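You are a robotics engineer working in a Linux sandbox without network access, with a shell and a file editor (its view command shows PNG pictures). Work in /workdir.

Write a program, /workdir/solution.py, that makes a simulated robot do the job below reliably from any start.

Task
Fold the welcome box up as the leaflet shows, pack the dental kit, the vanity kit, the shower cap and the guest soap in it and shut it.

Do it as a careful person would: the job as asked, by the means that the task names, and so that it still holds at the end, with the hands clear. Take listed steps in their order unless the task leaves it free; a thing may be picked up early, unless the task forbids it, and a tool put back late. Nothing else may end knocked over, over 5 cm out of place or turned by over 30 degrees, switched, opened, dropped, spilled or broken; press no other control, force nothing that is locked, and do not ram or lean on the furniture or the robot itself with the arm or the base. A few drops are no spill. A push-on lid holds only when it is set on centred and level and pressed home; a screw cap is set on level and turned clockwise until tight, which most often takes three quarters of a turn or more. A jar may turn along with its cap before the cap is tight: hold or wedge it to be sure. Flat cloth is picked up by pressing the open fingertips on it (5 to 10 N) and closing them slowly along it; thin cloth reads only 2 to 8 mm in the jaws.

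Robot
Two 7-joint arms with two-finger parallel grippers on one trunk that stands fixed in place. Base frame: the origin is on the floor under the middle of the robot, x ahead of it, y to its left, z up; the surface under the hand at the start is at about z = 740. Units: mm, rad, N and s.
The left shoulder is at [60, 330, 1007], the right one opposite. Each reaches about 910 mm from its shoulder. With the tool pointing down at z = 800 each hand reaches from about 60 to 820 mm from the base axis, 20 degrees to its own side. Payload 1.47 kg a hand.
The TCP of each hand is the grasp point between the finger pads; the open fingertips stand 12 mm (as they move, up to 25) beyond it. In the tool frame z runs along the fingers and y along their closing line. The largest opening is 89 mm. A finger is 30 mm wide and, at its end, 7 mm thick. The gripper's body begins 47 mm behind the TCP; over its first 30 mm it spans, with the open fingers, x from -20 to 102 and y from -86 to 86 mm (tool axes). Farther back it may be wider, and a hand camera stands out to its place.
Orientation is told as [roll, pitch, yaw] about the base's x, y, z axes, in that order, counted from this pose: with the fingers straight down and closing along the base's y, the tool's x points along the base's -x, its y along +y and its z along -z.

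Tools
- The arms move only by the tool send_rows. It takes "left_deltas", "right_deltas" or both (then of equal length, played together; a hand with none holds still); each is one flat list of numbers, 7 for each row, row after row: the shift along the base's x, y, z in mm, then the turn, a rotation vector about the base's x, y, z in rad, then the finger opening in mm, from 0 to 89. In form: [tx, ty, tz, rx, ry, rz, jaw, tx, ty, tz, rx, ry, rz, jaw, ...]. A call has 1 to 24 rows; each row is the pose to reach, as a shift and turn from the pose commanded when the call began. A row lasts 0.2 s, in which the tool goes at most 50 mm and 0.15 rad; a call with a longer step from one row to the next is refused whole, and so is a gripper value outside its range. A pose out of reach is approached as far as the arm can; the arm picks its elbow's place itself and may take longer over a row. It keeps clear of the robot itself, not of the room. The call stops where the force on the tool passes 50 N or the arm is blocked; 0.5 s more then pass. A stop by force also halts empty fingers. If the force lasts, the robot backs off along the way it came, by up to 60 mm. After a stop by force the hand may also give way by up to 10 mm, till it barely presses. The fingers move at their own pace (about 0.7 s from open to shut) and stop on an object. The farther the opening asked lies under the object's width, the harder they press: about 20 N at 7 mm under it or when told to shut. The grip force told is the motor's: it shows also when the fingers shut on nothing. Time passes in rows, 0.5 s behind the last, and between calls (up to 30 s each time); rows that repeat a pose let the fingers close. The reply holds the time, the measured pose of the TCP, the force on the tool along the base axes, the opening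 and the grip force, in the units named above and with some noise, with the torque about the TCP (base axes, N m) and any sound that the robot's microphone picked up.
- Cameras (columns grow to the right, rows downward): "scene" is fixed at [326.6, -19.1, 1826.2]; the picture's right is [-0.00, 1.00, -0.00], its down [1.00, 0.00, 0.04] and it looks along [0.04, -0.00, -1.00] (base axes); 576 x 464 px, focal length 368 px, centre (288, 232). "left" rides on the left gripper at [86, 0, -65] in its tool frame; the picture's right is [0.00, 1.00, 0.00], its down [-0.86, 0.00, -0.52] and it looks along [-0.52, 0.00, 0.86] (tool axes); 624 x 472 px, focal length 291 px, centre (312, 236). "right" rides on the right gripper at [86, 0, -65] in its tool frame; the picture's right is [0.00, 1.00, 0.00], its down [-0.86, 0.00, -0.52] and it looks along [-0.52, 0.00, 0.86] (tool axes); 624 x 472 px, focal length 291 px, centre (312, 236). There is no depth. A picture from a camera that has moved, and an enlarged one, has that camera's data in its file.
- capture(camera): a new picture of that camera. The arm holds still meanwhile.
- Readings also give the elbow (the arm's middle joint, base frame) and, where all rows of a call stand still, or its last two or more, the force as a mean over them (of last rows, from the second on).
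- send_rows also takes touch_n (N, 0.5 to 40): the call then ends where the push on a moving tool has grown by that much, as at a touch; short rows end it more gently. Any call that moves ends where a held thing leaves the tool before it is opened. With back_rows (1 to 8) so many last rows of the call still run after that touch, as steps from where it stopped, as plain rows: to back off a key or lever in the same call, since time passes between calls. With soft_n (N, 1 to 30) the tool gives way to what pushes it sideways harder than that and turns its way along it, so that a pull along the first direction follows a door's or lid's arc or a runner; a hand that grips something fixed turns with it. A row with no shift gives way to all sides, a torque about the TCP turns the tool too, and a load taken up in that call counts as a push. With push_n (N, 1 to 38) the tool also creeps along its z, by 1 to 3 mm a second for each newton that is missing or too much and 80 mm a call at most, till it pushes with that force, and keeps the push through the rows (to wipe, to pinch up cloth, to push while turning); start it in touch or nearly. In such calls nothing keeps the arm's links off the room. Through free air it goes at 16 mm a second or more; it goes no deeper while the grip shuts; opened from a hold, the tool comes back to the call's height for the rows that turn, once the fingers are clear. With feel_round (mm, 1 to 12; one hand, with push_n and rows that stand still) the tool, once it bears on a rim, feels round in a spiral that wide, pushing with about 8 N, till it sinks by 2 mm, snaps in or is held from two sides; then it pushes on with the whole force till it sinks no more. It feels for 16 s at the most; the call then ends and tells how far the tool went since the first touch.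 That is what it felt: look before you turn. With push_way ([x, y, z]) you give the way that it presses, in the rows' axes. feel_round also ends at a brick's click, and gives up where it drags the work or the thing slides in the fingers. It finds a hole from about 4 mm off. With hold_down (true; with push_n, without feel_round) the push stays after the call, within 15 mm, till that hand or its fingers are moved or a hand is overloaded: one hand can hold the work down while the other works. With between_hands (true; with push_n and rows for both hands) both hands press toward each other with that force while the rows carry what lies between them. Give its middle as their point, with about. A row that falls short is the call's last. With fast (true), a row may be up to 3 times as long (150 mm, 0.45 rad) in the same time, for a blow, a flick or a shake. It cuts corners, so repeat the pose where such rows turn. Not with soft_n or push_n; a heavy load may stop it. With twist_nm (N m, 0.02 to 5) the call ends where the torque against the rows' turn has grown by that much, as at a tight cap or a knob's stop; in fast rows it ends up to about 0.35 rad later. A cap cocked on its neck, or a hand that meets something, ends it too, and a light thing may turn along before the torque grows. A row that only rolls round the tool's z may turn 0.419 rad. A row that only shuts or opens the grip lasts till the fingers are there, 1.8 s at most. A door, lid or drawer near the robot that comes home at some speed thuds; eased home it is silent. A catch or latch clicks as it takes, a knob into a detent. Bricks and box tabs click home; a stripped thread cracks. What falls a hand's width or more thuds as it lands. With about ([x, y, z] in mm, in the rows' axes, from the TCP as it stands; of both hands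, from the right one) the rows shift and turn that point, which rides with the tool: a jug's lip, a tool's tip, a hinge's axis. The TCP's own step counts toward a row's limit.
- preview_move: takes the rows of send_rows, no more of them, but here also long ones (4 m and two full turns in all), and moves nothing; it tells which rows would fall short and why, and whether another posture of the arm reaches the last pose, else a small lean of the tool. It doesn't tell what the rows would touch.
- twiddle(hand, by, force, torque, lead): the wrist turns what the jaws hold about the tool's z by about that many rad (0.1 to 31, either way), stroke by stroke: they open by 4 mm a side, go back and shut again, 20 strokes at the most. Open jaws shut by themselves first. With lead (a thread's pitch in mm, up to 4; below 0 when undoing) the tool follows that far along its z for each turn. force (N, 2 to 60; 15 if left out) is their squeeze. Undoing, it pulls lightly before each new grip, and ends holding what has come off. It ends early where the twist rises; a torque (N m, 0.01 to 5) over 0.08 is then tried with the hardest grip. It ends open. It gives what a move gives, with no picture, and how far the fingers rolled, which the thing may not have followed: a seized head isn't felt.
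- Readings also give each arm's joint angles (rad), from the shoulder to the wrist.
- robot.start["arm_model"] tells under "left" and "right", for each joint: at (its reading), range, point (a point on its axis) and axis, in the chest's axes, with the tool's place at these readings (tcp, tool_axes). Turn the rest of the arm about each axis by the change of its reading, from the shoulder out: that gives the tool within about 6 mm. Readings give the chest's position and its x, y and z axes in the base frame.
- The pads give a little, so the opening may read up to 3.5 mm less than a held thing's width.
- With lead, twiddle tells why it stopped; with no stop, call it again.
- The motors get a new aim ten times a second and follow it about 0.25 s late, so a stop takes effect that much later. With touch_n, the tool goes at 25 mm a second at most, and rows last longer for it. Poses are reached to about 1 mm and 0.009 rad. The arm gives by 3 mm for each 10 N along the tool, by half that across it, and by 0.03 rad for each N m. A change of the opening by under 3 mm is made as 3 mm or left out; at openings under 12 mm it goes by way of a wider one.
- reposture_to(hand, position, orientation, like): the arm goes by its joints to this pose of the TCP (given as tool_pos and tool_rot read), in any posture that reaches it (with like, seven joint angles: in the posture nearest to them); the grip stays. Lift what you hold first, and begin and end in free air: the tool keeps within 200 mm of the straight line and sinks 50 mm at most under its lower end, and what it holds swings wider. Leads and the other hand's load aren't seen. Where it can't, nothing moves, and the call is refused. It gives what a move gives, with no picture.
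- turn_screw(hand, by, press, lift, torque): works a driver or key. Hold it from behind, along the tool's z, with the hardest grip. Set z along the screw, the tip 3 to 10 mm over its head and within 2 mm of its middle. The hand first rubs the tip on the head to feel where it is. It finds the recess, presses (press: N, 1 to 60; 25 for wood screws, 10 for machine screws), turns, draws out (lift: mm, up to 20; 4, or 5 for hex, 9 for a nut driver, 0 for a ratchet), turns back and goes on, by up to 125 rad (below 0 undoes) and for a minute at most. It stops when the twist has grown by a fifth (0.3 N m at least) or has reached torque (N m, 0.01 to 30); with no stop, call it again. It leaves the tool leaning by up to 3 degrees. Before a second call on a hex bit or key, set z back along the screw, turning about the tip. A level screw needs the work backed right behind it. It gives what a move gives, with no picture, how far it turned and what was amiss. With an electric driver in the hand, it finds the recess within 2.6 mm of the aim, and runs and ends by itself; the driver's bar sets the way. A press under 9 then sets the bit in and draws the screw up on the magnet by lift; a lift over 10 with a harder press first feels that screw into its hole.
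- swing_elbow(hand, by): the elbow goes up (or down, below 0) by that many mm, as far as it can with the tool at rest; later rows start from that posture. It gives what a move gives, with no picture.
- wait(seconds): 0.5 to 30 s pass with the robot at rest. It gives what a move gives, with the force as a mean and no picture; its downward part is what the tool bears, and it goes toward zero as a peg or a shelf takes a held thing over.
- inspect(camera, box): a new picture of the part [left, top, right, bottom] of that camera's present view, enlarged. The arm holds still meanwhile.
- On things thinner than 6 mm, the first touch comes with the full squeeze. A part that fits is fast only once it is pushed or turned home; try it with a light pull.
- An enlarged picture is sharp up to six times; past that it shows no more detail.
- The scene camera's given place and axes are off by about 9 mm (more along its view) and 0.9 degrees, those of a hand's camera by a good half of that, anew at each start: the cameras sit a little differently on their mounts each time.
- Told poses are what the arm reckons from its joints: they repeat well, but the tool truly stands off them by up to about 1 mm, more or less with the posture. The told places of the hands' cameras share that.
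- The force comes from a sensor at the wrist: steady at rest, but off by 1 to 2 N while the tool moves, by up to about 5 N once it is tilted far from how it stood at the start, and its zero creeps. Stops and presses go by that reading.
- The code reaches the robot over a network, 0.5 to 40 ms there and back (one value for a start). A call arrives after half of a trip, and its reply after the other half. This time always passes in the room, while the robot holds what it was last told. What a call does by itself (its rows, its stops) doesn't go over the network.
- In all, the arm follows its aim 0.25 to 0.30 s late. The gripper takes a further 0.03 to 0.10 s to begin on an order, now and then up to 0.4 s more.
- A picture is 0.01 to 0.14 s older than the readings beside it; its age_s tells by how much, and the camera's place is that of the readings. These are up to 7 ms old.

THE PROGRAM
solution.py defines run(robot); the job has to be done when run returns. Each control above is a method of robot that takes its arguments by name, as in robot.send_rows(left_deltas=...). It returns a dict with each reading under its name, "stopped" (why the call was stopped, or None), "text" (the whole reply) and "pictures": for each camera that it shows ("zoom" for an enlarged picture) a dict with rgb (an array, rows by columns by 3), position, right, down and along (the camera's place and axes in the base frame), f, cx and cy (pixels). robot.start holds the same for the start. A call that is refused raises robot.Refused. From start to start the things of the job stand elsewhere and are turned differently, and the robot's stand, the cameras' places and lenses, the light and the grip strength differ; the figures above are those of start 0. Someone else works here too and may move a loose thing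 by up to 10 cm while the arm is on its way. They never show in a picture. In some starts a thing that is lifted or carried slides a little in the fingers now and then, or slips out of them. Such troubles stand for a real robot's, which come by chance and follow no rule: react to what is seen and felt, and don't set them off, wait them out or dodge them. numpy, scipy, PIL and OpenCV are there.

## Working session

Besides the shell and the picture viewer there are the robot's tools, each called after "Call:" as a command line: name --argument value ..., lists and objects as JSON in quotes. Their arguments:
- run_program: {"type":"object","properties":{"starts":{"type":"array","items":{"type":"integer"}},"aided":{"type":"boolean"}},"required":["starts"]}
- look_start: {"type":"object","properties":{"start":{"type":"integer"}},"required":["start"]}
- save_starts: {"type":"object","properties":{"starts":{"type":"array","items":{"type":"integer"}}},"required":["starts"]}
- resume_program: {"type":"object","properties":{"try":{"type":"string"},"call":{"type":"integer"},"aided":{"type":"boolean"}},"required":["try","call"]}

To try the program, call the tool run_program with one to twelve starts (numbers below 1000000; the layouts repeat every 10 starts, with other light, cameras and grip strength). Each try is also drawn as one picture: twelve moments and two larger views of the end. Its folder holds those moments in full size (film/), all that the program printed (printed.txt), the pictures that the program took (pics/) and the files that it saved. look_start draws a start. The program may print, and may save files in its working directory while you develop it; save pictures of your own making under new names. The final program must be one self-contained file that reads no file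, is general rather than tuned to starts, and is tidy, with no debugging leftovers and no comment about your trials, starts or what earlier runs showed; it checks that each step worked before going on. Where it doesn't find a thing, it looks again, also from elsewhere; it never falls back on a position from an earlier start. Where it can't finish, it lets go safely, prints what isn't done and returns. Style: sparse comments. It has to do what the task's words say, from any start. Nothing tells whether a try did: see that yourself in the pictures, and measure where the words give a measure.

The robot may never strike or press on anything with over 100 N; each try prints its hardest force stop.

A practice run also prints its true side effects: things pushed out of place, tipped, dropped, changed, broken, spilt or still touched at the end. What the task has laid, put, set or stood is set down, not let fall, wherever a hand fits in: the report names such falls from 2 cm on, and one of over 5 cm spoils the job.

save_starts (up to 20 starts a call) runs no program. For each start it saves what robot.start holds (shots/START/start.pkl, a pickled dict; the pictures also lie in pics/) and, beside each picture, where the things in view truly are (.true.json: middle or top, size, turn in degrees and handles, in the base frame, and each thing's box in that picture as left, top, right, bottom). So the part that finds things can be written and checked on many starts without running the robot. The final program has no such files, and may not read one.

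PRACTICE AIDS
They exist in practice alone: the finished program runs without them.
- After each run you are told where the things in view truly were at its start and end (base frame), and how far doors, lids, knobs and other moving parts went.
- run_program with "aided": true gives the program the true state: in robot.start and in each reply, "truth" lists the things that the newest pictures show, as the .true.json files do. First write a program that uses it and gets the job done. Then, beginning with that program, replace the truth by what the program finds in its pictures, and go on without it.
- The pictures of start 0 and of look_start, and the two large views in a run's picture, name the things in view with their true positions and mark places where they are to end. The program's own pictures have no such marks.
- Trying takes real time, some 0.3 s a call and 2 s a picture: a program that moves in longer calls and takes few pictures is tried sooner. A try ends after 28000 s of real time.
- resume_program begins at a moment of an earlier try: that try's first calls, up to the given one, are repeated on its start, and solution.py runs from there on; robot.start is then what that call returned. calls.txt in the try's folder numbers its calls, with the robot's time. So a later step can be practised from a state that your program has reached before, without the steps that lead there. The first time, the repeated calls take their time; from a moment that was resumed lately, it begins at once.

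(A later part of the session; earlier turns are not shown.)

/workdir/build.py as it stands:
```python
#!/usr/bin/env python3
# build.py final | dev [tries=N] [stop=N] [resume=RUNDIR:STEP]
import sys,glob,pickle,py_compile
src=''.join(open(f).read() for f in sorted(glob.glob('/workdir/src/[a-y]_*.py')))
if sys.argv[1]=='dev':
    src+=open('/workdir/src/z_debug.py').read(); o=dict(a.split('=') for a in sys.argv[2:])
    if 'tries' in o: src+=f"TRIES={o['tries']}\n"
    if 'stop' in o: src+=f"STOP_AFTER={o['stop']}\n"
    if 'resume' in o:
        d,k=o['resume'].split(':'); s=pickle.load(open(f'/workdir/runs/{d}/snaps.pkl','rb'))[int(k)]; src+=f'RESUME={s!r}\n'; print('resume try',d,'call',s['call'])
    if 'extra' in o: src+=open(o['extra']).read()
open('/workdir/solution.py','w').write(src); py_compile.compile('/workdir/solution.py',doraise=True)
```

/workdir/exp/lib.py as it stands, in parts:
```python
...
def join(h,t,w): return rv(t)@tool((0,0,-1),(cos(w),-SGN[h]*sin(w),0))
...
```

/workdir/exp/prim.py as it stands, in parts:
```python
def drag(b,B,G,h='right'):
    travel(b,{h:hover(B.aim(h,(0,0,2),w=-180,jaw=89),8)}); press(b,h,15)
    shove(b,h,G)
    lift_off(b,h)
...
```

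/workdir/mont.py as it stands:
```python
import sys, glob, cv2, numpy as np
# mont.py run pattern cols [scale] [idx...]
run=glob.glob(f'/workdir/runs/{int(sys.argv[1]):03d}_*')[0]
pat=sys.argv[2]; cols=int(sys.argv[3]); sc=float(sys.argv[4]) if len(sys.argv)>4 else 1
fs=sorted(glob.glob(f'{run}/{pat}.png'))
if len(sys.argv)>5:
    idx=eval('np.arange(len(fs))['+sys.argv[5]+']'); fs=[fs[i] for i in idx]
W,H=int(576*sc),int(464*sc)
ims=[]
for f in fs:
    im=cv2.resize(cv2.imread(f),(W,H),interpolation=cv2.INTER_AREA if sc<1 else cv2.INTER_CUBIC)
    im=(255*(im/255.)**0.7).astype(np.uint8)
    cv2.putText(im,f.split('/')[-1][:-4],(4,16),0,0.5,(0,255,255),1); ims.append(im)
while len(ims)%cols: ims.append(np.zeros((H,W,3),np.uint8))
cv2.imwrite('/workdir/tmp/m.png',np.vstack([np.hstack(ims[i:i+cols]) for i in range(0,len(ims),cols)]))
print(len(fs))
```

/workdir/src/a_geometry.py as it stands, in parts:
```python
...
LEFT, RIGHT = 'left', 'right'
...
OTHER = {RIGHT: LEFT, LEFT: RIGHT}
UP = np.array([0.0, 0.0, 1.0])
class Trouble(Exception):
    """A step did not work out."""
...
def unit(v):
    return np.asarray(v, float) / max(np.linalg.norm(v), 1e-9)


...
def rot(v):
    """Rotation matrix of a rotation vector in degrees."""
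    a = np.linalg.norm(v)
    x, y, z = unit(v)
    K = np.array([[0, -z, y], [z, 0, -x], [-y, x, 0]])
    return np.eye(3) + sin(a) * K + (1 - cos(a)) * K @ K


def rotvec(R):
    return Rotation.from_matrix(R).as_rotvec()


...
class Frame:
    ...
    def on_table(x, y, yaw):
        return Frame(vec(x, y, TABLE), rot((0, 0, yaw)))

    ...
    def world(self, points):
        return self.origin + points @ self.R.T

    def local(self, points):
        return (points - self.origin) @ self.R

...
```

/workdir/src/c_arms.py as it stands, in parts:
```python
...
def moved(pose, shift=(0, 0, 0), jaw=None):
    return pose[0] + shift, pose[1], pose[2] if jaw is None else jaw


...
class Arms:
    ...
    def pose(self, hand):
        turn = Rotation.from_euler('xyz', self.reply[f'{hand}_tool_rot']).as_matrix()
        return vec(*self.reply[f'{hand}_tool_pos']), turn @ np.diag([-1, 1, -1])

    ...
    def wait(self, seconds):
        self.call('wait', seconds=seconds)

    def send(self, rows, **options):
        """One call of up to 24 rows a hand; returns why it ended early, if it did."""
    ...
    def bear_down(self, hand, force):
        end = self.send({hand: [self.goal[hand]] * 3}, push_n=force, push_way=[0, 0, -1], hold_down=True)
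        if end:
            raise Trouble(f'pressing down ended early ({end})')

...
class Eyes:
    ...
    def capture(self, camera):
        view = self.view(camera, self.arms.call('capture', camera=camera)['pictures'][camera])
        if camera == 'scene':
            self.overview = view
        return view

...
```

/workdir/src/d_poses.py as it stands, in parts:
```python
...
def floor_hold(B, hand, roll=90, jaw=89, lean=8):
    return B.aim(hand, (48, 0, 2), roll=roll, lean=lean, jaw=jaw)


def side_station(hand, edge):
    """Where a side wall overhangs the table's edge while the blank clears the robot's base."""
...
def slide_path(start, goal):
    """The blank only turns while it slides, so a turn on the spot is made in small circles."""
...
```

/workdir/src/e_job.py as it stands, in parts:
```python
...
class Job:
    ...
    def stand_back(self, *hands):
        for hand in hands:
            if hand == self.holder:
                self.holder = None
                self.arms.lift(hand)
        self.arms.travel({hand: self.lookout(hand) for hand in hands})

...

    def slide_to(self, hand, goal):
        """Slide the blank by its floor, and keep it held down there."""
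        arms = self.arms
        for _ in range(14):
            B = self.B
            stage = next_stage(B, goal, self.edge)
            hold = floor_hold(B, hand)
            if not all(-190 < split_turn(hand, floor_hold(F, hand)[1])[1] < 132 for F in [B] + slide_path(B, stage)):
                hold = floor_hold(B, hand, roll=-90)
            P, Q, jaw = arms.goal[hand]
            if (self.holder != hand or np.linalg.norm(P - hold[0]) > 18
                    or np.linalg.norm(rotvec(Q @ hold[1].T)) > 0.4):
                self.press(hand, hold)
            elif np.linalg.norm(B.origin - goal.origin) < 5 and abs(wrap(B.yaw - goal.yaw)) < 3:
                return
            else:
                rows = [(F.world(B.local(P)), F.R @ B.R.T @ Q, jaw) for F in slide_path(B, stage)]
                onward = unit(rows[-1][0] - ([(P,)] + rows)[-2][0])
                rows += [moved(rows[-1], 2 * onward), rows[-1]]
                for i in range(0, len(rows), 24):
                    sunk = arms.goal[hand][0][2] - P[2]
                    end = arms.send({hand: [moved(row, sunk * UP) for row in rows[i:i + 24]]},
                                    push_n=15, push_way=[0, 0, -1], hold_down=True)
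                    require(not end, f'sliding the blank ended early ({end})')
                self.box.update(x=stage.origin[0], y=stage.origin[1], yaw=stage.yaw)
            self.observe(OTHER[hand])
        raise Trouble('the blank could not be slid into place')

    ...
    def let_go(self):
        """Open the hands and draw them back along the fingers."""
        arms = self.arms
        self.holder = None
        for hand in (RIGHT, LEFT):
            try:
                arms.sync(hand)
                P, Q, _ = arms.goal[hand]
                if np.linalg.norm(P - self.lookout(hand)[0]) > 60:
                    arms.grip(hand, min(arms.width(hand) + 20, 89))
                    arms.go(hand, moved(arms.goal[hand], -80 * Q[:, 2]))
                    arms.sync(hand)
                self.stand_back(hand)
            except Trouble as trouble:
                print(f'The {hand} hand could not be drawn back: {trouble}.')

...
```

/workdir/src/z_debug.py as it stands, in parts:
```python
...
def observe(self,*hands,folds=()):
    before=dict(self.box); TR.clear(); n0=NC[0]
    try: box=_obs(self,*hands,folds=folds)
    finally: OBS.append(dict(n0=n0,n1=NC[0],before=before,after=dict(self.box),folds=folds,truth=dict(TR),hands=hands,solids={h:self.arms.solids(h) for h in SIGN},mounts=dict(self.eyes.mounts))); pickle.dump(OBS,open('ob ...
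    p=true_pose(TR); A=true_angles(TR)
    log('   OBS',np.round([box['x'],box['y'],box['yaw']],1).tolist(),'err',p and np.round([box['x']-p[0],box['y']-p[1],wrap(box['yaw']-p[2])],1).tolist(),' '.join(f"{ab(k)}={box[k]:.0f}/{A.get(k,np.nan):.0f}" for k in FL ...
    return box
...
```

```bash
cd /workdir && cut -c1-220 runs/037_start1/log.txt
```

```text
===== 0 survey the table call 0
1 2.2 send _run_code/survey |r [399, -481, 1040] F=[0.0, -0.1, 0.0] w=88.8 |l [399, 480, 1040] F=[-0.1, 0.1, 0.0] w=88.8 
2 2.2 capt survey/capture
3 2.2 insp survey/close_up
4 5.3 send survey/look_from |r [533, -92, 970] F=[0.2, -0.7, 0.4] w=88.8 
5 5.3 capt look_from/capture
6 10.7 send survey/look_from |r [559, -150, 980] F=[0.1, -0.6, -0.2] w=88.8 
7 11.5 send survey/look_from |r [559, -151, 980] F=[-0.1, -0.1, 0.1] w=88.8 
8 11.5 capt look_from/capture
9 13.4 send survey/look_from |r [429, -280, 1000] F=[0.1, -0.3, 0.0] w=88.8 
10 13.4 capt look_from/capture
11 16.4 send survey/look_from |r [574, -222, 950] F=[0.3, 0.0, 0.4] w=88.8 
12 16.4 capt look_from/capture
13 17.9 send survey/stand_back |r [554, -253, 962] F=[0.1, -0.4, 0.5] w=88.8 
14 20.6 send survey/look_from |l [535, 40, 969] F=[0.2, 0.1, -0.1] w=88.8 
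15 20.6 capt look_from/capture
16 26.1 send survey/look_from |l [559, 97, 980] F=[-0.1, -0.1, -0.1] w=88.8 
17 26.9 send survey/look_from |l [560, 100, 980] F=[-0.1, -0.1, -0.2] w=88.8 
18 26.9 capt look_from/capture
19 28.7 send survey/look_from |l [429, 280, 1000] F=[-0.2, 0.2, 0.1] w=88.8 
20 28.7 capt look_from/capture
21 31.7 send survey/look_from |l [574, 170, 950] F=[-0.1, 0.1, 0.0] w=88.8 
22 31.7 capt look_from/capture
23 33.2 send survey/stand_back |l [554, 252, 961] F=[0.2, -0.7, 0.2] w=88.8 
   ITEM dental kit scene ([652.64, -292.92, 129.98, 0.9, 1.0], [-0.4, 0.1, -0.0, 0.0])
   ITEM vanity kit scene ([532.91, -318.64, 62.57, 0.94, 0.56], [0.9, 0.4, -0.4, 0.0])
   ITEM shower cap scene ([670.85, 208.49, 27.56, 0.92, 0.6], [-0.1, 0.5, 0.6, 0.0])
   ITEM guest soap scene ([515.16, 182.3, -0.78, 0.94, 0.73], [0.2, 0.3, -1.8, 0.0])
===== 1 make room call 23
24 38.7 send carry/pick |l [671, 208, 830] F=[0.0, 0.0, 0.0] w=88.8 
25 38.7 capt pick/capture
   ITEM shower cap left ([670.97, 207.53, 27.63, 0.98, 0.98], [-0.0, -0.5, 0.6, 0.0])
26 40.1 send carry/pick |l [671, 207, 788] F=[-0.1, 0.0, 0.1] w=67.9 
27 41.7 send carry/pick |l [671, 208, 770] F=[0.0, 0.1, 0.1] w=67.9 
28 43.1 send pick/grip |l [671, 208, 770] F=[0.0, 0.1, 0.2] w=43.2 
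29 44.5 send clear_way/carry |l [700, 258, 798] F=[-0.1, 0.1, 0.0] w=43.2 
30 44.5 capt offset_in_hand/capture
   INHAND shower cap [-0.2, -0.1, 0.0] ([-0.4, -0.3, 0.6], 0)
31 45.5 send clear_way/carry |l [701, 259, 779] F=[-0.1, 0.1, -0.1] w=43.2 
32 47.9 send clear_way/carry |l [701, 258, 770] F=[0.1, 0.0, 0.4] w=43.7  STOP stopped in row 9 (left hand): the force on the tool changed by as much as was asked; the commanded pose now li
33 49.1 send carry/grip |l [701, 258, 770] F=[0.0, 0.0, 0.1] w=50.9 
34 50.0 send carry/lift |l [701, 259, 798] F=[0.1, 0.2, 0.2] w=50.9 
35 53.2 send clear_way/stand_back |l [559, 254, 962] F=[-0.1, -0.1, 0.0] w=88.8 
36 57.3 send carry/pick |l [516, 182, 832] F=[-0.1, 0.1, 0.2] w=88.8 
37 57.3 capt pick/capture
   ITEM guest soap left ([515.5, 182.28, 1.15, 0.98, 1.0], [0.5, 0.3, 0.1, 0.0])
38 58.8 send carry/pick |l [516, 182, 790] F=[0.0, 0.1, 0.1] w=64.1 
39 61.1 send carry/pick |l [515, 182, 772] F=[0.0, 0.1, 0.1] w=64.1 
40 62.5 send pick/grip |l [516, 182, 772] F=[-0.1, 0.6, 2.3] w=40.1 
41 63.7 send clear_way/carry |l [525, 242, 799] F=[-0.2, 0.0, -0.3] w=40.1 
42 63.7 capt offset_in_hand/capture
   INHAND guest soap [-1.4, -0.0, -1.0] ([-1.2, 0.7, -0.8], 0)
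43 64.8 send clear_way/carry |l [526, 242, 781] F=[-0.1, 0.2, 0.0] w=40.1 
44 67.2 send clear_way/carry |l [527, 242, 772] F=[0.0, 0.1, 0.5] w=40.1  STOP stopped in row 9 (left hand): the force on the tool changed by as much as was asked; the commanded pose now li
45 68.3 send carry/grip |l [527, 242, 772] F=[0.0, 0.1, 0.0] w=47.3 
46 69.1 send carry/lift |l [526, 243, 800] F=[-0.1, 0.1, 0.0] w=47.3 
47 72.9 send clear_way/stand_back |l [561, 254, 961] F=[0.0, 0.0, -0.1] w=88.8 
===== 2 fold up the sides call 47
48 75.1 send slide_to/press |r [525, -85, 762] F=[-0.1, 0.1, -0.6] w=88.8 
49 76.2 send slide_to/press |r [525, -85, 756] F=[0.2, -0.2, 1.1] w=88.8  STOP stopped in row 1 (right hand): the force on the tool changed by as much as was asked; the commanded pose now l
50 77.4 send press/bear_down |r [525, -85, 756] F=[-4.1, -2.7, 16.7] w=89.3 
51 77.4 insp observe/close_up
52 77.4 capt observe/capture
   OBS [533.0, -36.1, 261.3] err [0.6, 0.1, 0.0] 
53 78.7 send fold_side/slide_to |r [526, -84, 756] F=[-0.5, -0.1, 1.3] w=88.8  STOP stopped in row 2 (right hand): the force on the tool passed its limit at 50 N (the readings are from after the
54 79.7 send let_go/grip |r [526, -84, 756] F=[0.1, -0.5, 0.2] w=88.8 
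55 80.7 send _run_code/let_go |r [525, -93, 835] F=[0.4, 0.0, -0.4] w=88.8 
56 82.7 send let_go/stand_back |r [560, -254, 962] F=[0.3, -0.1, 0.0] w=88.8 
57 83.5 send let_go/stand_back |l [560, 255, 961] F=[-0.1, 0.0, 0.0] w=88.8 
58 83.5 capt _run_code/capture
59 83.5 capt _run_code/capture
60 83.5 capt _run_code/capture
END {'fro': 0, 'top': 0, 'inn': 0, 'bac': 0, 'lid': 0, 'RS': 0, 'RW': 0, 'RFE': 0, 'RBE': 0, 'LS': 0, 'LFE': 0, 'LBE': 0} {'dental kit': ([236.0, 157.0, 9.0], 0), 'vanity kit': ([280.0, 42.0, 9.0], 0), 'shower cap': ([-3
```

```bash
cd /workdir && cat exp/prim.py | head -120; grep -n "push_n" exp/*.py | cut -c1-220
```

```text
def drag(b,B,G,h='right'):
    travel(b,{h:hover(B.aim(h,(0,0,2),w=-180,jaw=89),8)}); press(b,h,15)
    shove(b,h,G)
    lift_off(b,h)
def shove(b,h,G,n=13,**kw):
    for i in range(3):
        B=boxfit(b); p,Q=b.cmd[h]; turn=(G.yaw-B.yaw+180)%360-180; d=np.linalg.norm(B.c-G.c)
        if d<3 and abs(turn)<2.5: break
        laps=int(np.ceil(abs(turn)/18)) if abs(turn)>1.5+0.1*d else 0
        k=max(8*laps,int(d/18)+1,int(abs(turn)/3)+1); path=[]
        for t in np.arange(1,k+1)/k:
            T=Rz(turn*t); a=360*laps*t
            path.append((B.c+(G.c-B.c)*t+T@(p-B.c)+18*V(1-cos(a),sin(a),0),T@Q,b.jaw[h]))
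        e=path[-1]; u=e[0]-(path[-2][0] if k>1 else p); path.append((e[0]+unit(u)*0.15*n,e[1],e[2])); path.append(e)
        for j in range(0,len(path),24):
            z=b.cmd[h][0][2]; b.play({h:[(V(P[0],P[1],z),Q_,w) for P,Q_,w in path[j:j+24]]},push_n=n,push_way=[0,0,-1],**kw)
        print('dragged',boxfit(b))
def hold_pose(B,h,X=52,Y=22,jaw=45,lean=8): return B.aim(h,(X,Y,2),w=90,lean=lean,jaw=jaw,off=(15*(lean>10),0))
def side_tip(B,h,X,Y,Z,lean=30): return B.aim(h,(X,Y,Z),lean=lean,off=(0,-7))
def side_push(B,h,a,Y=0,r=40,lean=30):
    if a<90-lean:
        return side_tip(B,h,96+51*cos(a)-13*sin(lean),Y,51*sin(a)-13*cos(lean),lean)
    n=V(sin(a),0,-cos(a)); p=V(96+r*cos(a),Y,1+r*sin(a))+n
    return B.aim(h,p,lean=lean,off=(0,-7 if a<90+lean else 7))
def fold_side(b,B,h,edge,top=141,hold=8):
    s=SGN[h]; Y=(edge-B.P(s*138,0,0)[0])/B.D(0,1,0)[0]-19; print('Y',Y)
    travel(b,{h:side_tip(B,h,162,Y,15)},z=780)
    b.thru(h,[side_tip(B,h,158,Y,-11),side_tip(B,h,146,Y,-11)]+[side_push(B,h,a,Y) for a in np.arange(0,31,10)]); b.show(ang(b,h),[h])
    b.thru(h,[side_push(B,h,a,Y) for a in np.arange(40,71,10)]); b.show(ang(b,h),[h])
    b.thru(h,[side_push(B,h,a,y) for a,y in zip(np.linspace(75,top,8),[Y/2,-20,0,0,0,0,0,0])]); b.show(ang(b,h),[h])
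    b.wait(hold); b.show(ang(b,h),[h])
    b.thru(h,[side_push(B,h,a) for a in np.linspace(top,90,4)[1:]]+[side_tip(B,h,115,0,45),side_tip(B,h,125,0,70)]); b.show('rest '+ang(b,h),[h])
def sides(b,h,edge):
    B=boxfit(b); o=OTHER[h]
    travel(b,{o:hover(hold_pose(B,o,48,0,89),8),h:side_tip(B,h,190,-80,80)})
    press(b,o,15)
    shove(b,o,Box((edge+max(70,378-edge),0),-90-14*SGN[h]),15,hold_down=True)
    B=boxfit(b); print(B)
    fold_side(b,B,h,edge); print(boxfit(b))
def ear_push(B,h,e,a,r=44,gap=0,Z=10,tilt=12):
    d=V(-sin(a),e*cos(a),0); n=V(cos(a),e*sin(a),0)
    p=V(96,e*67.5,Z)+r*d+n*(1+gap+15*abs(n[0])+8*abs(n[1]))
    return B.aim(h,p,w=90,lean=tilt*n[0],pitch=-tilt*n[1])
def fold_ear(b,B,h,e,top=162,hold=3.0):
    travel(b,{h:ear_push(B,h,e,0,gap=16,r=48)},z=840)
    b.thru(h,[ear_push(B,h,e,a,r=48) for a in range(0,46,15)]); b.show(ang(b,h),[h])
    b.thru(h,[ear_push(B,h,e,a) for a in np.linspace(60,top,8)]); b.show(ang(b,h),[h])
    b.wait(hold)
    b.thru(h,[ear_push(B,h,e,a) for a in np.linspace(top,90,5)[1:]]+[ear_push(B,h,e,80,gap=6),ear_push(B,h,e,80,gap=6,Z=70)]); b.show('rest '+ang(b,h),[h])

def front_tip(B,h,Y,Z,pitch=30,jaw=0,back=7,X=18): return B.aim(h,(X,Y,Z),w=90,pitch=pitch,jaw=jaw,off=(0,-jaw/2-back))
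def fold_front(b,B,h):
    T=lambda *a,**k:front_tip(B,h,*a,**k); A=lambda t='':b.show(t+ang(b,'wall','front','side'),[h])
    travel(b,{h:T(-193,15)},z=840)
    up=lambda a:T(-69.5-107*cos(a)+16*sin(30),107*sin(a)-16*cos(30))
    b.thru(h,[T(-189,-14),T(-175,-14)]+[up(a) for a in range(0,31,10)]); A()
    b.thru(h,[up(a) for a in (40,50)]); A()
    face=lambda a,r:T(-69.5-r*cos(a)-sin(a),1+r*sin(a)-cos(a))
    b.thru(h,[face(60,88),face(70,86),face(80,84)]); A()
    b.thru(h,[face(90,84)]); A()
    def roll(psi,d,pitch,jaw):
        p=V(-67.3,53.5)+d*V(cos(psi),-sin(psi))+V(sin(psi),cos(psi))*(1+2.2*(psi>0)*sin(psi))
        return T(p[0],p[1],pitch,jaw,back=7*(psi<-pitch))
    b.thru(h,[roll(-70,30,26,20),roll(-50,30,22,42),roll(-30,31,20,42)]); A('-30 ')
    b.thru(h,[roll(-15,31,20,42),roll(0,31,20,42)]); A('0 ')
    for psi,d,pitch in ((15,32,18),(30,33,14),(45,35,8),(60,36,3),(72,36,0),(82,36,0)):
        Y=-67.3+d*cos(psi)+sin(psi)*(1+2.2*sin(psi)); w=(Y+72)/cos(pitch)
        b.go(h,*roll(psi,d,pitch,w),n=2); A(f'{psi} ')
    P,Q,_=T(-67.3,16,0,0,back=0)
    r=b.go(h,P,Q,0,n=4); A('shut ')
    b.go(h,P,Q,25,n=3); A('open ')
    b.rel(h,[0,0,70]); A('up ')
def grip_side(b,B,h,Y=25,lean=-1.5,n=12):
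    travel(b,{h:B.aim(h,(101,Y,62),jaw=44)},z=850)
    b.go(h,*B.aim(h,(101,Y,12),jaw=44))
    P,Q,_=B.aim(h,(96,Y,8),lean=lean,jaw=0)
    b.go(h,P,Q,30); b.go(h,P,Q,0,n=3); b.show('pinched '+ang(b,'side'),[h])
    b.rel(h,[0,0,0],push_n=n,push_way=[0,0,-1],hold_down=True,n=3); b.show('pressed '+ang(b,'side'),[h])
exp/e2.py:10:    r=b.rel('left',[0,0,0],push_n=20,push_way=[0,0,-1],hold_down=True,n=4); b.show('hold'); print(r['text'])
exp/e5.py:22:        b.go(h,G.c+T@(p-B.c),T@Q,step=20,turn=0.06,push_n=15,push_way=[0,0,-1])
exp/lib.py:58:            if r['stopped'] or short or 'push_n' in kw or 'soft_n' in kw:
exp/lib.py:139:    b.rel(h,[0,0,0],push_n=n,push_way=[0,0,-1],hold_down=True,n=3)
exp/prim.py:16:            z=b.cmd[h][0][2]; b.play({h:[(V(P[0],P[1],z),Q_,w) for P,Q_,w in path[j:j+24]]},push_n=n,push_way=[0,0,-1],**kw)
exp/prim.py:78:    b.rel(h,[0,0,0],push_n=n,push_way=[0,0,-1],hold_down=True,n=3); b.show('pressed '+ang(b,'side'),[h])
```

```bash
cd /workdir && sed -n 40,150p exp/lib.py; grep -n "" runs/037_start1/calls.txt | sed -n 48,56p | cut -c1-900
```

```text
    def take(s,r):
        s.r={**s.r,**r}
        for k in r:
            if 'reach' in k or 'sound' in k or 'hear' in k: print('NOTE',k,r[k])
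        for l in r.get('text','').split('\n'):
            if 'click' in l or 'thud' in l or 'crack' in l: print('TEXT',l[:200])
        return r
    def play(s,paths,**kw):
        n=max(len(p) for p in paths.values())
        for i in range(0,n,24):
            a={}
            for h,p in paths.items():
                p=list(p)+[p[-1]]*(n-len(p)); p0,Q0=s.cmd[h]; rows=[]
                for P,Q,j in p[i:i+24]: rows+=[*(P-p0),*logR(Q@Q0.T),float(j)]
                a[h+'_deltas']=[float(x) for x in rows]; s.cmd[h]=(np.array(P),Q); s.jaw[h]=j
            r=s.take(s.robot.send_rows(**a,**kw))
            if r['stopped'] and 'as much as was asked' not in r['stopped']: print('STOP',r['stopped'][:200])
            short=any('reach' in k for k in r)
            if r['stopped'] or short or 'push_n' in kw or 'soft_n' in kw:
                for h in paths: s.sync(h)
            if r['stopped'] or short: break
        return r
    def line(s,h,P=None,Q=None,jaw=None,step=45,turn=0.14,frm=None,n=None):
        p0,Q0=frm or s.cmd[h]
        P=p0 if P is None else np.asarray(P,float); Q=Q0 if Q is None else Q; jaw=s.jaw[h] if jaw is None else jaw
        (t0,w0),(t1,w1)=split(h,Q0),split(h,Q)
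        a=np.hypot(np.linalg.norm(t1-t0),np.radians(w1-w0))*1.03
        n=max(n or 1,int(np.ceil(max(np.linalg.norm(P-p0)/step,a/turn))))
        while True:
            out=[(p0+(P-p0)*t,join(h,t0+(t1-t0)*t,w0+(w1-w0)*t),jaw) for t in np.arange(1,n+1)/n]
            Qs=[Q0]+[o[1] for o in out]
            if max(np.linalg.norm(logR(x@y.T)) for x,y in zip(Qs,Qs[1:]))<0.148: return out
            n+=1
    def way(s,h,poses,**kw):
        path=[]
        for p in poses: path+=s.line(h,*p,frm=path[-1][:2] if path else None,**kw)
        return path
    def thru(s,h,poses,step=45,**kw): return s.play({h:s.way(h,poses,step=step)},**kw)
    def go(s,h,P=None,Q=None,jaw=None,step=45,turn=0.14,n=None,**kw):
        path=s.line(h,P,Q,jaw,step,turn,n=n); r=s.play({h:path},**kw)
        if r['stopped'] and 'left the tool' in r['stopped']: r=s.play({h:s.line(h,*path[-1],step,turn)},**kw)
        return r
    def rel(s,h,d,**kw): return s.go(h,s.cmd[h][0]+np.asarray(d,float),**kw)
    def wait(s,t): return s.take(s.robot.wait(seconds=t))
    def show(s,tag='',hs=('left','right')):
        o=f"[{s.r['clock']:.1f}] {tag}"
        for h in hs:
            p,Q=s.pose(h); o+=f" | {h[0]} p={p.round(1).tolist()} e={(p-s.cmd[h][0]).round(1).tolist()} F={s.force(h).round(1).tolist()} w={s.r[h+'_gripper_width']}"
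        print(o)
    def truth(s,name=None):
        t={x['name'].replace('welcome box ',''):x for x in s.r.get('truth',[])}
        return t if name is None else t.get(name)
    def angles(s): return {k:v['now'] for k,v in s.truth().items() if 'now' in v}
    def cap(s,c): return s.take(s.robot.capture(camera=c))['pictures'][c]
    def zoom(s,X,half=60,cam='scene'):
        if not hasattr(s,'sc'): s.sc=s.robot.start.get('pictures',{}).get('scene') or s.cap('scene')
        u,v=proj(s.sc,X); hv=half*464/576
        u=np.clip(u,half,576-half); v=np.clip(v,hv,464-hv)
        return s.take(s.robot.inspect(camera=cam,box=[int(u-half),int(v-hv),int(u+half),int(v+hv)]))['pictures']['zoom']
class Box:
    def __init__(s,c,yaw): s.c=V(c[0],c[1],740); s.R=Rz(yaw); s.yaw=yaw
    def P(s,*p): return s.c+s.R@V(*p)
    def D(s,*d): return s.R@V(*d)
    def turned(s,Y,Z,a,move=False):
        o=Box(s.c,s.yaw); p=s.P(0,Y,Z); o.R=s.R@Rx(a); o.c=p if move else p-o.R@V(0,Y,Z); return o
    def lid(s,back,lid=0): return s.turned(69.5,1,back,True).turned(51.5,0,lid,True)
    def inv(s,p): return s.R.T@(np.asarray(p)-s.c)
    def __repr__(s): return f'Box({s.c[0]:.1f},{s.c[1]:.1f},{s.yaw:.1f})'
    def aim(s,h,p,w=0,lean=0,pitch=0,jaw=0,off=(0,0)):
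        M=s.R@np.diag([SGN[h],1,1]); L=M@Ry(lean)@Rx(pitch)
        x,y,z=L@V(sin(w),cos(w),0),L@V(cos(w),-sin(w),0),L@V(0,0,-1)
        return s.c+M@V(*p)-off[0]*x-off[1]*y-tipz(jaw)*z,tool(z,x),jaw
def boxtruth(b):
    t=b.truth()['welcome box']; return Box(t['centre'],t['yaw'])
def boxfit(b):
    t=b.truth(); m={'welcome box':(0,0),'left side':(-96,0),'right side':(96,0),'front wall':(0,-69.5),'back wall':(0,69.5)}
    A=[];W=[]
    for k,v in m.items():
        if k in t: A.append(v); W.append(t[k].get('pivot',t[k]['centre'])[:2])
    if len(A)<3: return boxtruth(b)
    A=np.array(A,float);W=np.array(W); a=A-A.mean(0); w=W-W.mean(0)
    yaw=np.degrees(np.arctan2((a[:,0]*w[:,1]-a[:,1]*w[:,0]).sum(),(a*w).sum()))
    return Box(W.mean(0)-Rz(yaw)[:2,:2]@A.mean(0),yaw)
def ang(b,*keys):
    a=b.angles(); short=lambda k:''.join(w[0] for w in k.split()).upper()
    return ' '.join(f"{short(k)}={v:.0f}" for k,v in sorted(a.items()) if (not keys or any(s in k for s in keys)))
def hover(pose,dz): return (pose[0]+V(0,0,dz),pose[1],pose[2])
def travel(b,goals,z=860):
    paths={}
    for h,(P,Q,j) in goals.items():
        p0,Q0=b.cmd[h]; zz=max(z,P[2]); ps=[]
        if p0[2]<zz-1: ps.append((V(p0[0],p0[1],zz),Q0,b.jaw[h]))
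        ps.append((V(P[0],P[1],zz),Q,j))
        if zz>P[2]+1: ps.append((P,Q,j))
        paths[h]=b.way(h,ps)
    return b.play(paths)
def press(b,h,n):
    b.rel(h,[0,0,-15],touch_n=3)
    z=b.pose(h)[0][2]
    b.rel(h,[0,0,0],push_n=n,push_way=[0,0,-1],hold_down=True,n=3)
    return z
def lift_off(b,h,dz=35):
    b.rel(h,[0,0,dz]); b.sync(h)

TIP=np.array([(x,y*t,z) for x in (-15,15) for y in (-1,1) for t,z in ((7,0),(12,-9))],float)
def against(Q,p,n,gap=0):
    return p+n*(gap+np.max(-(TIP@Q.T)@n))-tipz(0)*Q[:,2],Q,0
48:48 75.1 s send_rows
49:49 76.2 s send_rows
50:50 77.4 s send_rows
51:51 77.5 s inspect
52:52 77.5 s capture
53:53 78.7 s send_rows
54:54 79.7 s send_rows
55:55 80.7 s send_rows
56:56 82.7 s send_rows
```

```bash
cd /workdir && cat > tmp/t.py <<'E'
import sys; sys.path.insert(0,'/workdir')
src=''.join(open(f'/workdir/src/{f}.py').read() for f in ['a_geometry','b_vision','c_arms','d_poses','e_job']); exec(src)
B=Frame.on_table(533,-36.1,261.3); goal=side_station('left',376); print(goal.origin,goal.yaw)
P,Q,j=floor_hold(B,'right'); print(P)
for F in slide_path(B,goal): print((F.world(B.local(P))-P).round(1),rotvec(F.R@B.R.T).round(3))
E
python3 tmp/t.py; grep -l "dragged" runs/*/printed.txt; grep -h -B3 -A3 "dragged" runs/022*/printed.txt | cut -c1-200 | head -40
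```

```text
[440.50527694   0.         740.        ] -76.0
[525.48393723 -85.21769016 754.02086409]
[ 0.4 14.8  0. ] [0.    0.    0.025]
[ 8.4 22.2  0. ] [0.   0.   0.05]
[16.3 19.1  0. ] [0.    0.    0.074]
[16.9  8.5  0. ] [0.    0.    0.099]
[ 7. -2.  0.] [0.    0.    0.124]
[-10.4  -5.1   0. ] [0.    0.    0.149]
[-27.7   2.5   0. ] [0.    0.    0.173]
[-37.6  17.5   0. ] [0.    0.    0.198]
[-36.8  32.5   0. ] [0.    0.    0.223]
[-28.6  40.2   0. ] [0.    0.    0.248]
[-20.4  37.3   0. ] [0.    0.    0.272]
[-19.5  27.    0. ] [0.    0.    0.297]
[-29.2  16.7   0. ] [0.    0.    0.322]
[-46.3  13.9   0. ] [0.    0.    0.347]
[-63.4  21.7   0. ] [0.    0.    0.371]
[-73.  37.   0.] [0.    0.    0.396]
runs/011_start0/printed.txt
runs/013_start0/printed.txt
runs/016_start1/printed.txt
runs/019_start1/printed.txt
runs/020_start1/printed.txt
runs/021_start1/printed.txt
runs/022_start1/printed.txt
dragged Box(443.0,4.8,-83.4)
dragged Box(434.6,2.4,-78.9)
dragged Box(432.0,1.4,-76.6)
Box(432.0,1.4,-76.6)
Y -60.18769453168264
[57.5] LBE=0 LFE=0 LS=34 | l p=[337.6, 136.7, 771.9] e=[-0.7, 1.4, 0.1] F=[-1.4, 2.7, -0.5] w=0.0
--
[69.6] LBE=-5 LFE=-5 LS=140 | l p=[415.5, 71.8, 793.2] e=[0.1, 0.7, 1.7] F=[0.1, 2.2, 1.2] w=0.0
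[71.4] rest LBE=-1 LFE=-1 LS=82 | l p=[398.6, 140.8, 828.4] e=[-0.3, 0.0, 0.8] F=[-0.1, -0.1, -0.1] w=0.0
Box(431.4,0.0,-75.8)
dragged Box(484.0,0.4,-85.3)
dragged Box(496.4,0.0,-89.1)
[80.9] LBE=-2 LFE=-2 LS=138 | l p=[442.2, 99.1, 787.9] e=[0.1, 0.1, 1.3] F=[-1.2, 1.0, 1.7] w=70.3
[82.5] LBE=-1 LFE=-1 LS=132 | l p=[455.8, 88.0, 794.0] e=[0.2, 0.5, 0.9] F=[0.0, 0.9, 0.3] w=17.3
[87.4] rest LBE=-1 LFE=-1 LS=83 | l p=[450.4, 86.5, 824.5] e=[-0.2, 0.2, 0.9] F=[0.0, 0.1, -0.2] w=70.3
```

```bash
cd /workdir && cat > tmp/x.py <<'E'
def run(robot):
    job=Job(robot); a=job.arms; h=RIGHT; job.box.update(x=533,y=-36.1,yaw=261.3)
    a.goal[h]=(*a.pose(h),89); print(robot.start['text'][:900])
    a.bear_down(h,15); print(a.reply['text'][:900])
    B=job.B; P,Q,j=a.goal[h]
    rows=[(F.world(B.local(P)),F.R@B.R.T@Q,j) for F in slide_path(B,side_station('left',376))]
    print(a.send({h:rows[:8]},push_n=15,push_way=[0,0,-1],hold_down=True)); print(a.reply['text'][:900])
    job.eyes.capture(LEFT); a.wait(1); print(a.reply['text'][:900])
    print(a.send({h:rows[8:]},push_n=15,push_way=[0,0,-1],hold_down=True)); print(a.reply['text'][:900])
E
./build.py dev extra=tmp/x.py
```

```text
(no output)
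```

Call:
resume_program --try "037_start1" --call 49 --aided true

```text
start 1: the program ran to its end; ended at 83 s after 5 calls; force stops 0; side effects: amenity is still touched; picture: runs/038_start1/film.png
truly, at the start (base frame, mm): welcome box middle [532.0, -36.0, 741.0], turned -99.0 degrees; dental kit middle [653.0, -293.0, 749.0], turned -50.0 degrees; welcome box inside top [533.0, -37.0, 742.0], turned -99.0 degrees; vanity kit middle [532.0, -319.0, 749.0], turned 63.0 degrees; shower cap middle [671.0, 208.0, 749.0], turned -153.0 degrees; guest soap middle [515.0, 182.0, 749.0], turned 1.0 degrees; welcome box right front ear middle [418.0, -142.0, 741.0], turned to -0.0 degrees (shut 90.0, open 0.0); welcome box right side middle [514.0, -157.0, 741.0], turned to 0.0 degrees (shut 90.0, open 0.0); welcome box right back ear middle [608.0, -171.0, 741.0], turned to 0.0 degrees (shut 90.0, open 0.0); welcome box left front ear middle [455.0, 99.0, 741.0], turned to -0.0 degrees (shut 90.0, open 0.0); welcome box front wall middle [438.0, -22.0, 741.0], turned to -0.0 degrees (shut 90.0, open 0.0); welcome box wall top middle [410.0, -18.0, 741.0], turned to -0.0 degrees (shut 90.0, open 0.0); welcome box inner wall middle [382.0, -13.0, 741.0], turned to -0.0 degrees (shut 90.0, open 0.0); welcome box left side middle [551.0, 84.0, 741.0], turned to 0.0 degrees (shut 90.0, open 0.0); welcome box back wall middle [627.0, -51.0, 741.0], turned to -0.0 degrees (shut 90.0, open 0.0); welcome box right lid wing middle [704.0, -177.0, 741.0], turned to 0.0 degrees (shut 90.0, open 0.0)
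truly, at the end (base frame, mm): welcome box middle [463.0, 5.0, 741.0], turned -87.0 degrees; dental kit middle [653.0, -293.0, 749.0], turned -50.0 degrees; welcome box inside top [464.0, 5.0, 742.0], turned -87.0 degrees; vanity kit middle [532.0, -319.0, 749.0], turned 63.0 degrees; shower cap middle [701.0, 258.0, 749.0], turned -152.0 degrees; guest soap middle [526.0, 242.0, 749.0], turned 1.0 degrees; welcome box right side middle [471.0, -117.0, 741.0], turned to 0.1 degrees (shut 90.0, open 0.0); welcome box front wall middle [368.0, 0.0, 741.0], turned to 0.0 degrees (shut 90.0, open 0.0); welcome box right front ear middle [374.0, -122.0, 741.0], turned to 0.0 degrees (shut 90.0, open 0.0); welcome box wall top middle [339.0, -2.0, 741.0], turned to -0.0 degrees (shut 90.0, open 0.0); welcome box back wall middle [559.0, 11.0, 741.0], turned to 0.0 degrees (shut 90.0, open 0.0); welcome box right back ear middle [565.0, -110.0, 741.0], turned to 0.1 degrees (shut 90.0, open 0.0); welcome box inner wall middle [311.0, -4.0, 741.0], turned to -0.0 degrees (shut 90.0, open 0.0); welcome box left side middle [456.0, 127.0, 741.0], turned to 0.0 degrees (shut 90.0, open 0.0); welcome box left front ear middle [360.0, 121.0, 741.0], turned to 0.1 degrees (shut 90.0, open 0.0); welcome box left back ear middle [551.0, 133.0, 741.0], turned to 0.1 degrees (shut 90.0, open 0.0)
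truly, parts that move: welcome box right front ear turns from 90 (shut) to 0 (open) degrees: -0 at the start, -0 to -0 on the way, 0 at the end; welcome box right side turns from 90 (shut) to 0 (open) degrees: 0 at the start, 0 to 0.1 on the way, 0.1 at the end; welcome box right back ear turns from 90 (shut) to 0 (open) degrees: 0 at the start, 0 to 0.1 on the way, 0.1 at the end; welcome box left front ear turns from 90 (shut) to 0 (open) degrees: -0 at the start, -0 to 0.1 on the way, 0.1 at the end; welcome box front wall turns from 90 (shut) to 0 (open) degrees: -0 at the start, -0 to -0 on the way, 0 at the end; welcome box wall top turns from 90 (shut) to 0 (open) degrees: -0 at the start, -0 to -0 on the way, -0 at the end; welcome box inner wall turns from 90 (shut) to 0 (open) degrees: -0 at the start, -0 to -0 on the way, -0 at the end; welcome box left side turns from 90 (shut) to 0 (open) degrees: 0 at the start, 0 to 0.1 on the way, 0 at the end
ck: 79.6
left_tool_pos: [560.4, 253.8, 961.6]
left_tool_rot: [-0.004, -0.346, -1.566]
left_contact_force: [-0.2, 0.0, 0.1]
left_torque: [0.0, -0.02, 0.0]
left_gripper_width: 88.8
left_gripper_force: 0.0
left_joint angles: [1.236, 0.686, -1.553, 1.874, 1.009, 1.508, 1.011]
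left_elbow: [170.9, 170.9, 1232.9]
right_tool_pos: [494.9, -70.2, 754.5]
right_tool_rot: [-0.024, -0.127, 1.609]
right_contact_force: [3.3, -5.3, 15.3]
right_still pressing with: 15
right_torque: [-0.22, -0.23, -0.06]
right_gripper_width: 90.5
right_gripper_force: 2.9
right_joint angles: [2.843, -0.628, -2.346, 2.14, -0.641, 0.555, 2.464]
right_elbow: [264.1, -354.1, 1223.0]
right joints allow a turn about the tool's z of: [0.698, -5.76]
chest position: [-0.1, -0.0, 1006.9]
chest axes: [[1.0, 0.0, 0.0002], [0.0, 1.0, 0.0001], [-0.0002, -0.0001, 1.0]]
clock: 81.2
left_tool_pos: [560.4, 253.9, 961.5]
left_tool_rot: [-0.004, -0.346, -1.566]
left_contact_force: [-0.2, -0.1, 0.0]
left_mean force: [-0.18, 0.02, 0.05]
left_torque: [0.01, -0.03, 0.0]
left_gripper_width: 88.8
left_gripper_force: 0.1
left_joint angles: [1.236, 0.686, -1.553, 1.874, 1.009, 1.508, 1.011]
left_elbow: [170.9, 170.9, 1232.9]
right_tool_pos: [494.9, -70.0, 754.5]
right_tool_rot: [-0.022, -0.129, 1.609]
right_contact_force: [3.1, -5.1, 15.3]
right_mean force: [3.18, -5.21, 15.25]
right_still pressing with: 15
right_torque: [-0.23, -0.27, -0.04]
right_gripper_width: 90.5
right_gripper_force: 3.0
right_joint angles: [2.841, -0.63, -2.344, 2.14, -0.641, 0.557, 2.463]
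right_elbow: [264.0, -354.1, 1222.0]
chest position: [-0.1, -0.0, 1006.9]
chest axes: [[1.0, 0.0, 0.0002], [0.0, 1.0, 0.0001], [-0.0002, -0.0001, 1.0]]

clock: 83.4
left_tool_pos: [560.3, 253.9, 961.6]
left_tool_rot: [-0.004, -0.346, -1.566]
left_contact_force: [-0.2, 0.1, 0.0]
left_torque: [0.0, -0.03, 0.0]
left_gripper_width: 88.8
left_gripper_force: 0.0
left_joint angles: [1.236, 0.686, -1.553, 1.874, 1.009, 1.508, 1.011]
left_elbow: [170.9, 170.9, 1232.9]
right_tool_pos: [450.2, -46.9, 752.8]
right_tool_rot: [0.0, -0.127, 1.822]
right_contact_force: [3.3, -4.0, 14.3]
right_still pressing with: 15
right_torque: [-0.19, -0.29, -0.07]
right_gripper_width: 91.7
right_gripper_force: 3.6
right_joint angles: [2.827, -0.632, -2.258, 2.199, -0.668, 0.586, 2.353]
right_elbow: [263.0, -352.9, 1224.2]
right joints allow a turn about the tool's z of: [0.873, -5.76]
chest position: [-0.1, 0.1, 1006.9]
chest axes: [[1.0, 0.0, 0.0003], [0.0, 1.0, 0.0], [-0.0003, 0.0, 1.0]]
```

```bash
cd /workdir && cat > tmp/x.py <<'E'
def run(robot):
    job=Job(robot); a=job.arms; h=RIGHT; job.box.update(x=533,y=-36.1,yaw=261.3)
    def sh(t=''):
        r=a.reply; print(t,r['clock'],r['right_tool_pos'],r['right_contact_force'],r['right_gripper_width'],r.get('right_still pressing with'),r['stopped'])
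    a.goal[h]=(*a.pose(h),89); sh()
    job.eyes.capture('scene'); job.observe(LEFT); a.wait(0.5); sh()
    B=job.B; P,Q,j=a.goal[h]
    rows=[(F.world(B.local(P)),F.R@B.R.T@Q,j) for F in slide_path(B,side_station('left',376))]
    print(np.round([r[0]-P for r in rows[:3]],1))
    print(a.send({h:rows},push_n=15,push_way=[0,0,-1],hold_down=True)); sh()
E
./build.py dev extra=tmp/x.py; python3 mont.py 037_start1 'film/*' 4 0.5; ls runs/037_start1/film
```

```text
00_0s.png
01_2s.png
02_16s.png
03_26s.png
04_32s.png
05_44s.png
06_50s.png
07_63s.png
08_68s.png
09_75s.png
10_84s.png
11_84s.pngTraceback (most recent call last):
  File "/workdir/mont.py", line 3, in <module>
    run=glob.glob(f'/workdir/runs/{int(sys.argv[1]):03d}_*')[0]
                                   ~~~^^^^^^^^^^^^^
ValueError: invalid literal for int() with base 10: '037_start1'
```

Call:
resume_program --try "037_start1" --call 50 --aided true

```text
start 1: the program ran to its end; ended at 83 s after 5 calls; force stops 0; side effects: amenity is still touched; picture: runs/039_start1/film.png
truly, at the start (base frame, mm): welcome box middle [532.0, -36.0, 741.0], turned -99.0 degrees; dental kit middle [653.0, -293.0, 749.0], turned -50.0 degrees; welcome box inside top [533.0, -37.0, 742.0], turned -99.0 degrees; vanity kit middle [532.0, -319.0, 749.0], turned 63.0 degrees; shower cap middle [671.0, 208.0, 749.0], turned -153.0 degrees; guest soap middle [515.0, 182.0, 749.0], turned 1.0 degrees; welcome box right front ear middle [418.0, -142.0, 741.0], turned to -0.0 degrees (shut 90.0, open 0.0); welcome box right side middle [514.0, -157.0, 741.0], turned to 0.0 degrees (shut 90.0, open 0.0); welcome box right back ear middle [608.0, -171.0, 741.0], turned to 0.0 degrees (shut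 90.0, open 0.0); welcome box left front ear middle [455.0, 99.0, 741.0], turned to -0.0 degrees (shut 90.0, open 0.0); welcome box front wall middle [438.0, -22.0, 741.0], turned to -0.0 degrees (shut 90.0, open 0.0); welcome box wall top middle [410.0, -18.0, 741.0], turned to -0.0 degrees (shut 90.0, open 0.0); welcome box inner wall middle [382.0, -13.0, 741.0], turned to -0.0 degrees (shut 90.0, open 0.0); welcome box left side middle [551.0, 84.0, 741.0], turned to 0.0 degrees (shut 90.0, open 0.0); welcome box back wall middle [627.0, -51.0, 741.0], turned to -0.0 degrees (shut 90.0, open 0.0); welcome box right lid wing middle [704.0, -177.0, 741.0], turned to 0.0 degrees (shut 90.0, open 0.0)
truly, at the end (base frame, mm): welcome box middle [483.0, -6.0, 741.0], turned -86.0 degrees; dental kit middle [653.0, -293.0, 749.0], turned -50.0 degrees; welcome box inside top [484.0, -6.0, 742.0], turned -86.0 degrees; vanity kit middle [532.0, -319.0, 749.0], turned 63.0 degrees; shower cap middle [701.0, 258.0, 749.0], turned -152.0 degrees; guest soap middle [526.0, 242.0, 749.0], turned 1.0 degrees; welcome box right side middle [491.0, -128.0, 741.0], turned to 0.1 degrees (shut 90.0, open 0.0); welcome box front wall middle [387.0, -12.0, 741.0], turned to 0.1 degrees (shut 90.0, open 0.0); welcome box right front ear middle [395.0, -134.0, 741.0], turned to 0.1 degrees (shut 90.0, open 0.0); welcome box wall top middle [359.0, -14.0, 741.0], turned to -0.0 degrees (shut 90.0, open 0.0); welcome box back wall middle [578.0, 0.0, 741.0], turned to -0.0 degrees (shut 90.0, open 0.0); welcome box right back ear middle [586.0, -121.0, 741.0], turned to 0.1 degrees (shut 90.0, open 0.0); welcome box inner wall middle [331.0, -16.0, 741.0], turned to -0.0 degrees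 (shut 90.0, open 0.0); welcome box left side middle [475.0, 116.0, 741.0], turned to 0.1 degrees (shut 90.0, open 0.0); welcome box left front ear middle [378.0, 109.0, 741.0], turned to 0.1 degrees (shut 90.0, open 0.0); welcome box left back ear middle [569.0, 122.0, 741.0], turned to 0.0 degrees (shut 90.0, open 0.0)
truly, parts that move: welcome box right front ear turns from 90 (shut) to 0 (open) degrees: -0 at the start, -0 to 0.1 on the way, 0.1 at the end; welcome box right side turns from 90 (shut) to 0 (open) degrees: 0 at the start, 0 to 0.1 on the way, 0.1 at the end; welcome box right back ear turns from 90 (shut) to 0 (open) degrees: 0 at the start, 0 to 0.1 on the way, 0.1 at the end; welcome box left front ear turns from 90 (shut) to 0 (open) degrees: -0 at the start, -0 to 0.1 on the way, 0.1 at the end; welcome box front wall turns from 90 (shut) to 0 (open) degrees: -0 at the start, -0 to 0.1 on the way, 0.1 at the end; welcome box wall top turns from 90 (shut) to 0 (open) degrees: -0 at the start, -0 to -0 on the way, -0 at the end; welcome box inner wall turns from 90 (shut) to 0 (open) degrees: -0 at the start, -0 to -0 on the way, -0 at the end; welcome box left side turns from 90 (shut) to 0 (open) degrees: 0 at the start, 0 to 0.1 on the way, 0.1 at the end
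 77.4 [525.0, -85.1, 755.9] [-4.1, -2.7, 16.7] 89.3 15 None
 79.0 [525.0, -85.1, 756.0] [-3.5, -2.2, 14.8] 89.3 15 None
[[ 1.  14.3  0. ]
 [ 9.5 21.1  0. ]
 [18.1 17.5  0. ]]

 82.8 [468.7, -59.2, 754.0] [4.8, -5.4, 17.4] 90.7 15 None
```

```bash
cd /workdir && python3 - <<'E'
p='src/e_job.py'; s=open(p).read()
old=s[s.index("                rows = [(F.world(B.local(P))"):s.index("            self.observe(OTHER[hand])\n        raise Trouble('the blank could not be slid")]
new="                self.drag(hand, slide_path(B, stage))\n"
s=s.replace(old,new)
s=s.replace("""    def slide_to(self, hand, goal):""","""    def drag(self, hand, path):
        arms, B = self.arms, self.B
        P, Q, jaw = arms.goal[hand]
        rows = [(F.world(B.local(P)), F.R @ B.R.T @ Q, jaw) for F in path]
        onward = unit(rows[-1][0] - ([(P,)] + rows)[-2][0])
        rows += [moved(rows[-1], 2 * onward), rows[-1]]
        end = ''
        while rows and not end:
            sunk = arms.goal[hand][0][2] - P[2]
            end = arms.send({hand: [moved(row, sunk * UP) for row in rows[:24]]},
                            push_n=15, push_way=[0, 0, -1], hold_down=True)
            rows = rows[24:]
        now = arms.goal[hand]
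        turn = np.degrees(rotvec(now[1] @ Q.T)[2])
        x, y, _ = now[0] + rot((0, 0, turn)) @ (B.origin - P)
        self.box.update(x=x, y=y, yaw=B.yaw + turn)
        if end:
            self.stand_back(hand)

    def slide_to(self, hand, goal):""")
s=s.replace("            P, Q, jaw = arms.goal[hand]\n            if (self.holder","            P, Q, _ = arms.goal[hand]\n            if (self.holder")
open(p,'w').write(s)
E
./build.py dev resume=037_start1:2
```

```text
resume try 037_start1 call 47
```

Call:
resume_program --try "037_start1" --call 47 --aided true

```text
start 1: the program ran to its end; ended at 178 s after 72 calls; force stops 0; side effects: amenity right front ear is still touched; picture: runs/040_start1/film.png
truly, at the start (base frame, mm): welcome box middle [532.0, -36.0, 741.0], turned -99.0 degrees; dental kit middle [653.0, -293.0, 749.0], turned -50.0 degrees; welcome box inside top [533.0, -37.0, 742.0], turned -99.0 degrees; vanity kit middle [532.0, -319.0, 749.0], turned 63.0 degrees; shower cap middle [671.0, 208.0, 749.0], turned -153.0 degrees; guest soap middle [515.0, 182.0, 749.0], turned 1.0 degrees; welcome box right front ear middle [418.0, -142.0, 741.0], turned to -0.0 degrees (shut 90.0, open 0.0); welcome box right side middle [514.0, -157.0, 741.0], turned to 0.0 degrees (shut 90.0, open 0.0); welcome box right back ear middle [608.0, -171.0, 741.0], turned to 0.0 degrees (shut 90.0, open 0.0); welcome box left front ear middle [455.0, 99.0, 741.0], turned to -0.0 degrees (shut 90.0, open 0.0); welcome box front wall middle [438.0, -22.0, 741.0], turned to -0.0 degrees (shut 90.0, open 0.0); welcome box wall top middle [410.0, -18.0, 741.0], turned to -0.0 degrees (shut 90.0, open 0.0); welcome box inner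 wall middle [382.0, -13.0, 741.0], turned to -0.0 degrees (shut 90.0, open 0.0); welcome box left side middle [551.0, 84.0, 741.0], turned to 0.0 degrees (shut 90.0, open 0.0); welcome box back wall middle [627.0, -51.0, 741.0], turned to -0.0 degrees (shut 90.0, open 0.0); welcome box right lid wing middle [704.0, -177.0, 741.0], turned to 0.0 degrees (shut 90.0, open 0.0)
truly, at the end (base frame, mm): welcome box middle [495.0, 3.0, 741.0], turned -90.0 degrees; dental kit middle [653.0, -293.0, 749.0], turned -50.0 degrees; welcome box inside top [496.0, 3.0, 742.0], turned -90.0 degrees; vanity kit middle [532.0, -319.0, 749.0], turned 63.0 degrees; shower cap middle [701.0, 258.0, 749.0], turned -152.0 degrees; guest soap middle [526.0, 242.0, 749.0], turned 1.0 degrees; welcome box right front ear middle [422.0, -72.0, 774.0], turned to 78.9 degrees (shut 90.0, open 0.0); welcome box front wall middle [399.0, 3.0, 741.0], turned to 0.0 degrees (shut 90.0, open 0.0); welcome box wall top middle [371.0, 3.0, 741.0], turned to -0.0 degrees (shut 90.0, open 0.0); welcome box right side middle [494.0, -100.0, 766.0], turned to 74.5 degrees (shut 90.0, open 0.0); welcome box inner wall middle [343.0, 3.0, 741.0], turned to -0.0 degrees (shut 90.0, open 0.0); welcome box left front ear middle [399.0, 103.0, 766.0], turned to -0.6 degrees (shut 90.0, open 0.0); welcome box left side middle [496.0, 102.0, 767.0], turned to 82.3 degrees (shut 90.0, open 0.0); welcome box right back ear middle [589.0, -101.0, 766.0], turned to -0.9 degrees (shut 90.0, open 0.0); welcome box back wall middle [591.0, 2.0, 741.0], turned to -0.0 degrees (shut 90.0, open 0.0); welcome box left back ear middle [591.0, 102.0, 766.0], turned to -0.6 degrees (shut 90.0, open 0.0)
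truly, parts that move: welcome box right front ear turns from 90 (shut) to 0 (open) degrees: -0 at the start, -4.4 to 125.4 on the way, 78.9 at the end; welcome box right side turns from 90 (shut) to 0 (open) degrees: 0 at the start, 0 to 139.8 on the way, 74.5 at the end; welcome box right back ear turns from 90 (shut) to 0 (open) degrees: 0 at the start, -4.4 to 0.1 on the way, -0.9 at the end; welcome box left front ear turns from 90 (shut) to 0 (open) degrees: -0 at the start, -6.6 to 0.1 on the way, -0.6 at the end; welcome box front wall turns from 90 (shut) to 0 (open) degrees: -0 at the start, -0 to 0.1 on the way, 0 at the end; welcome box wall top turns from 90 (shut) to 0 (open) degrees: -0 at the start, -0 to -0 on the way, -0 at the end; welcome box inner wall turns from 90 (shut) to 0 (open) degrees: -0 at the start, -0 to -0 on the way, -0 at the end; welcome box left side turns from 90 (shut) to 0 (open) degrees: 0 at the start, 0 to 140.9 on the way, 82.3 at the end
Trying to fold in the ears: a move ended early (right hand out of reach, approached as far as the arm can).
The right hand could not be drawn back: a move ended early (right hand out of reach, approached as far as the arm can).
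Not done: fold in the ears
edge 376.0 end {'fro': 0, 'top': 0, 'inn': 0, 'bac': 0, 'RS': 74, 'RFE': 79, 'RBE': -1, 'LS': 82, 'LFE': -1, 'LBE': -1}
```

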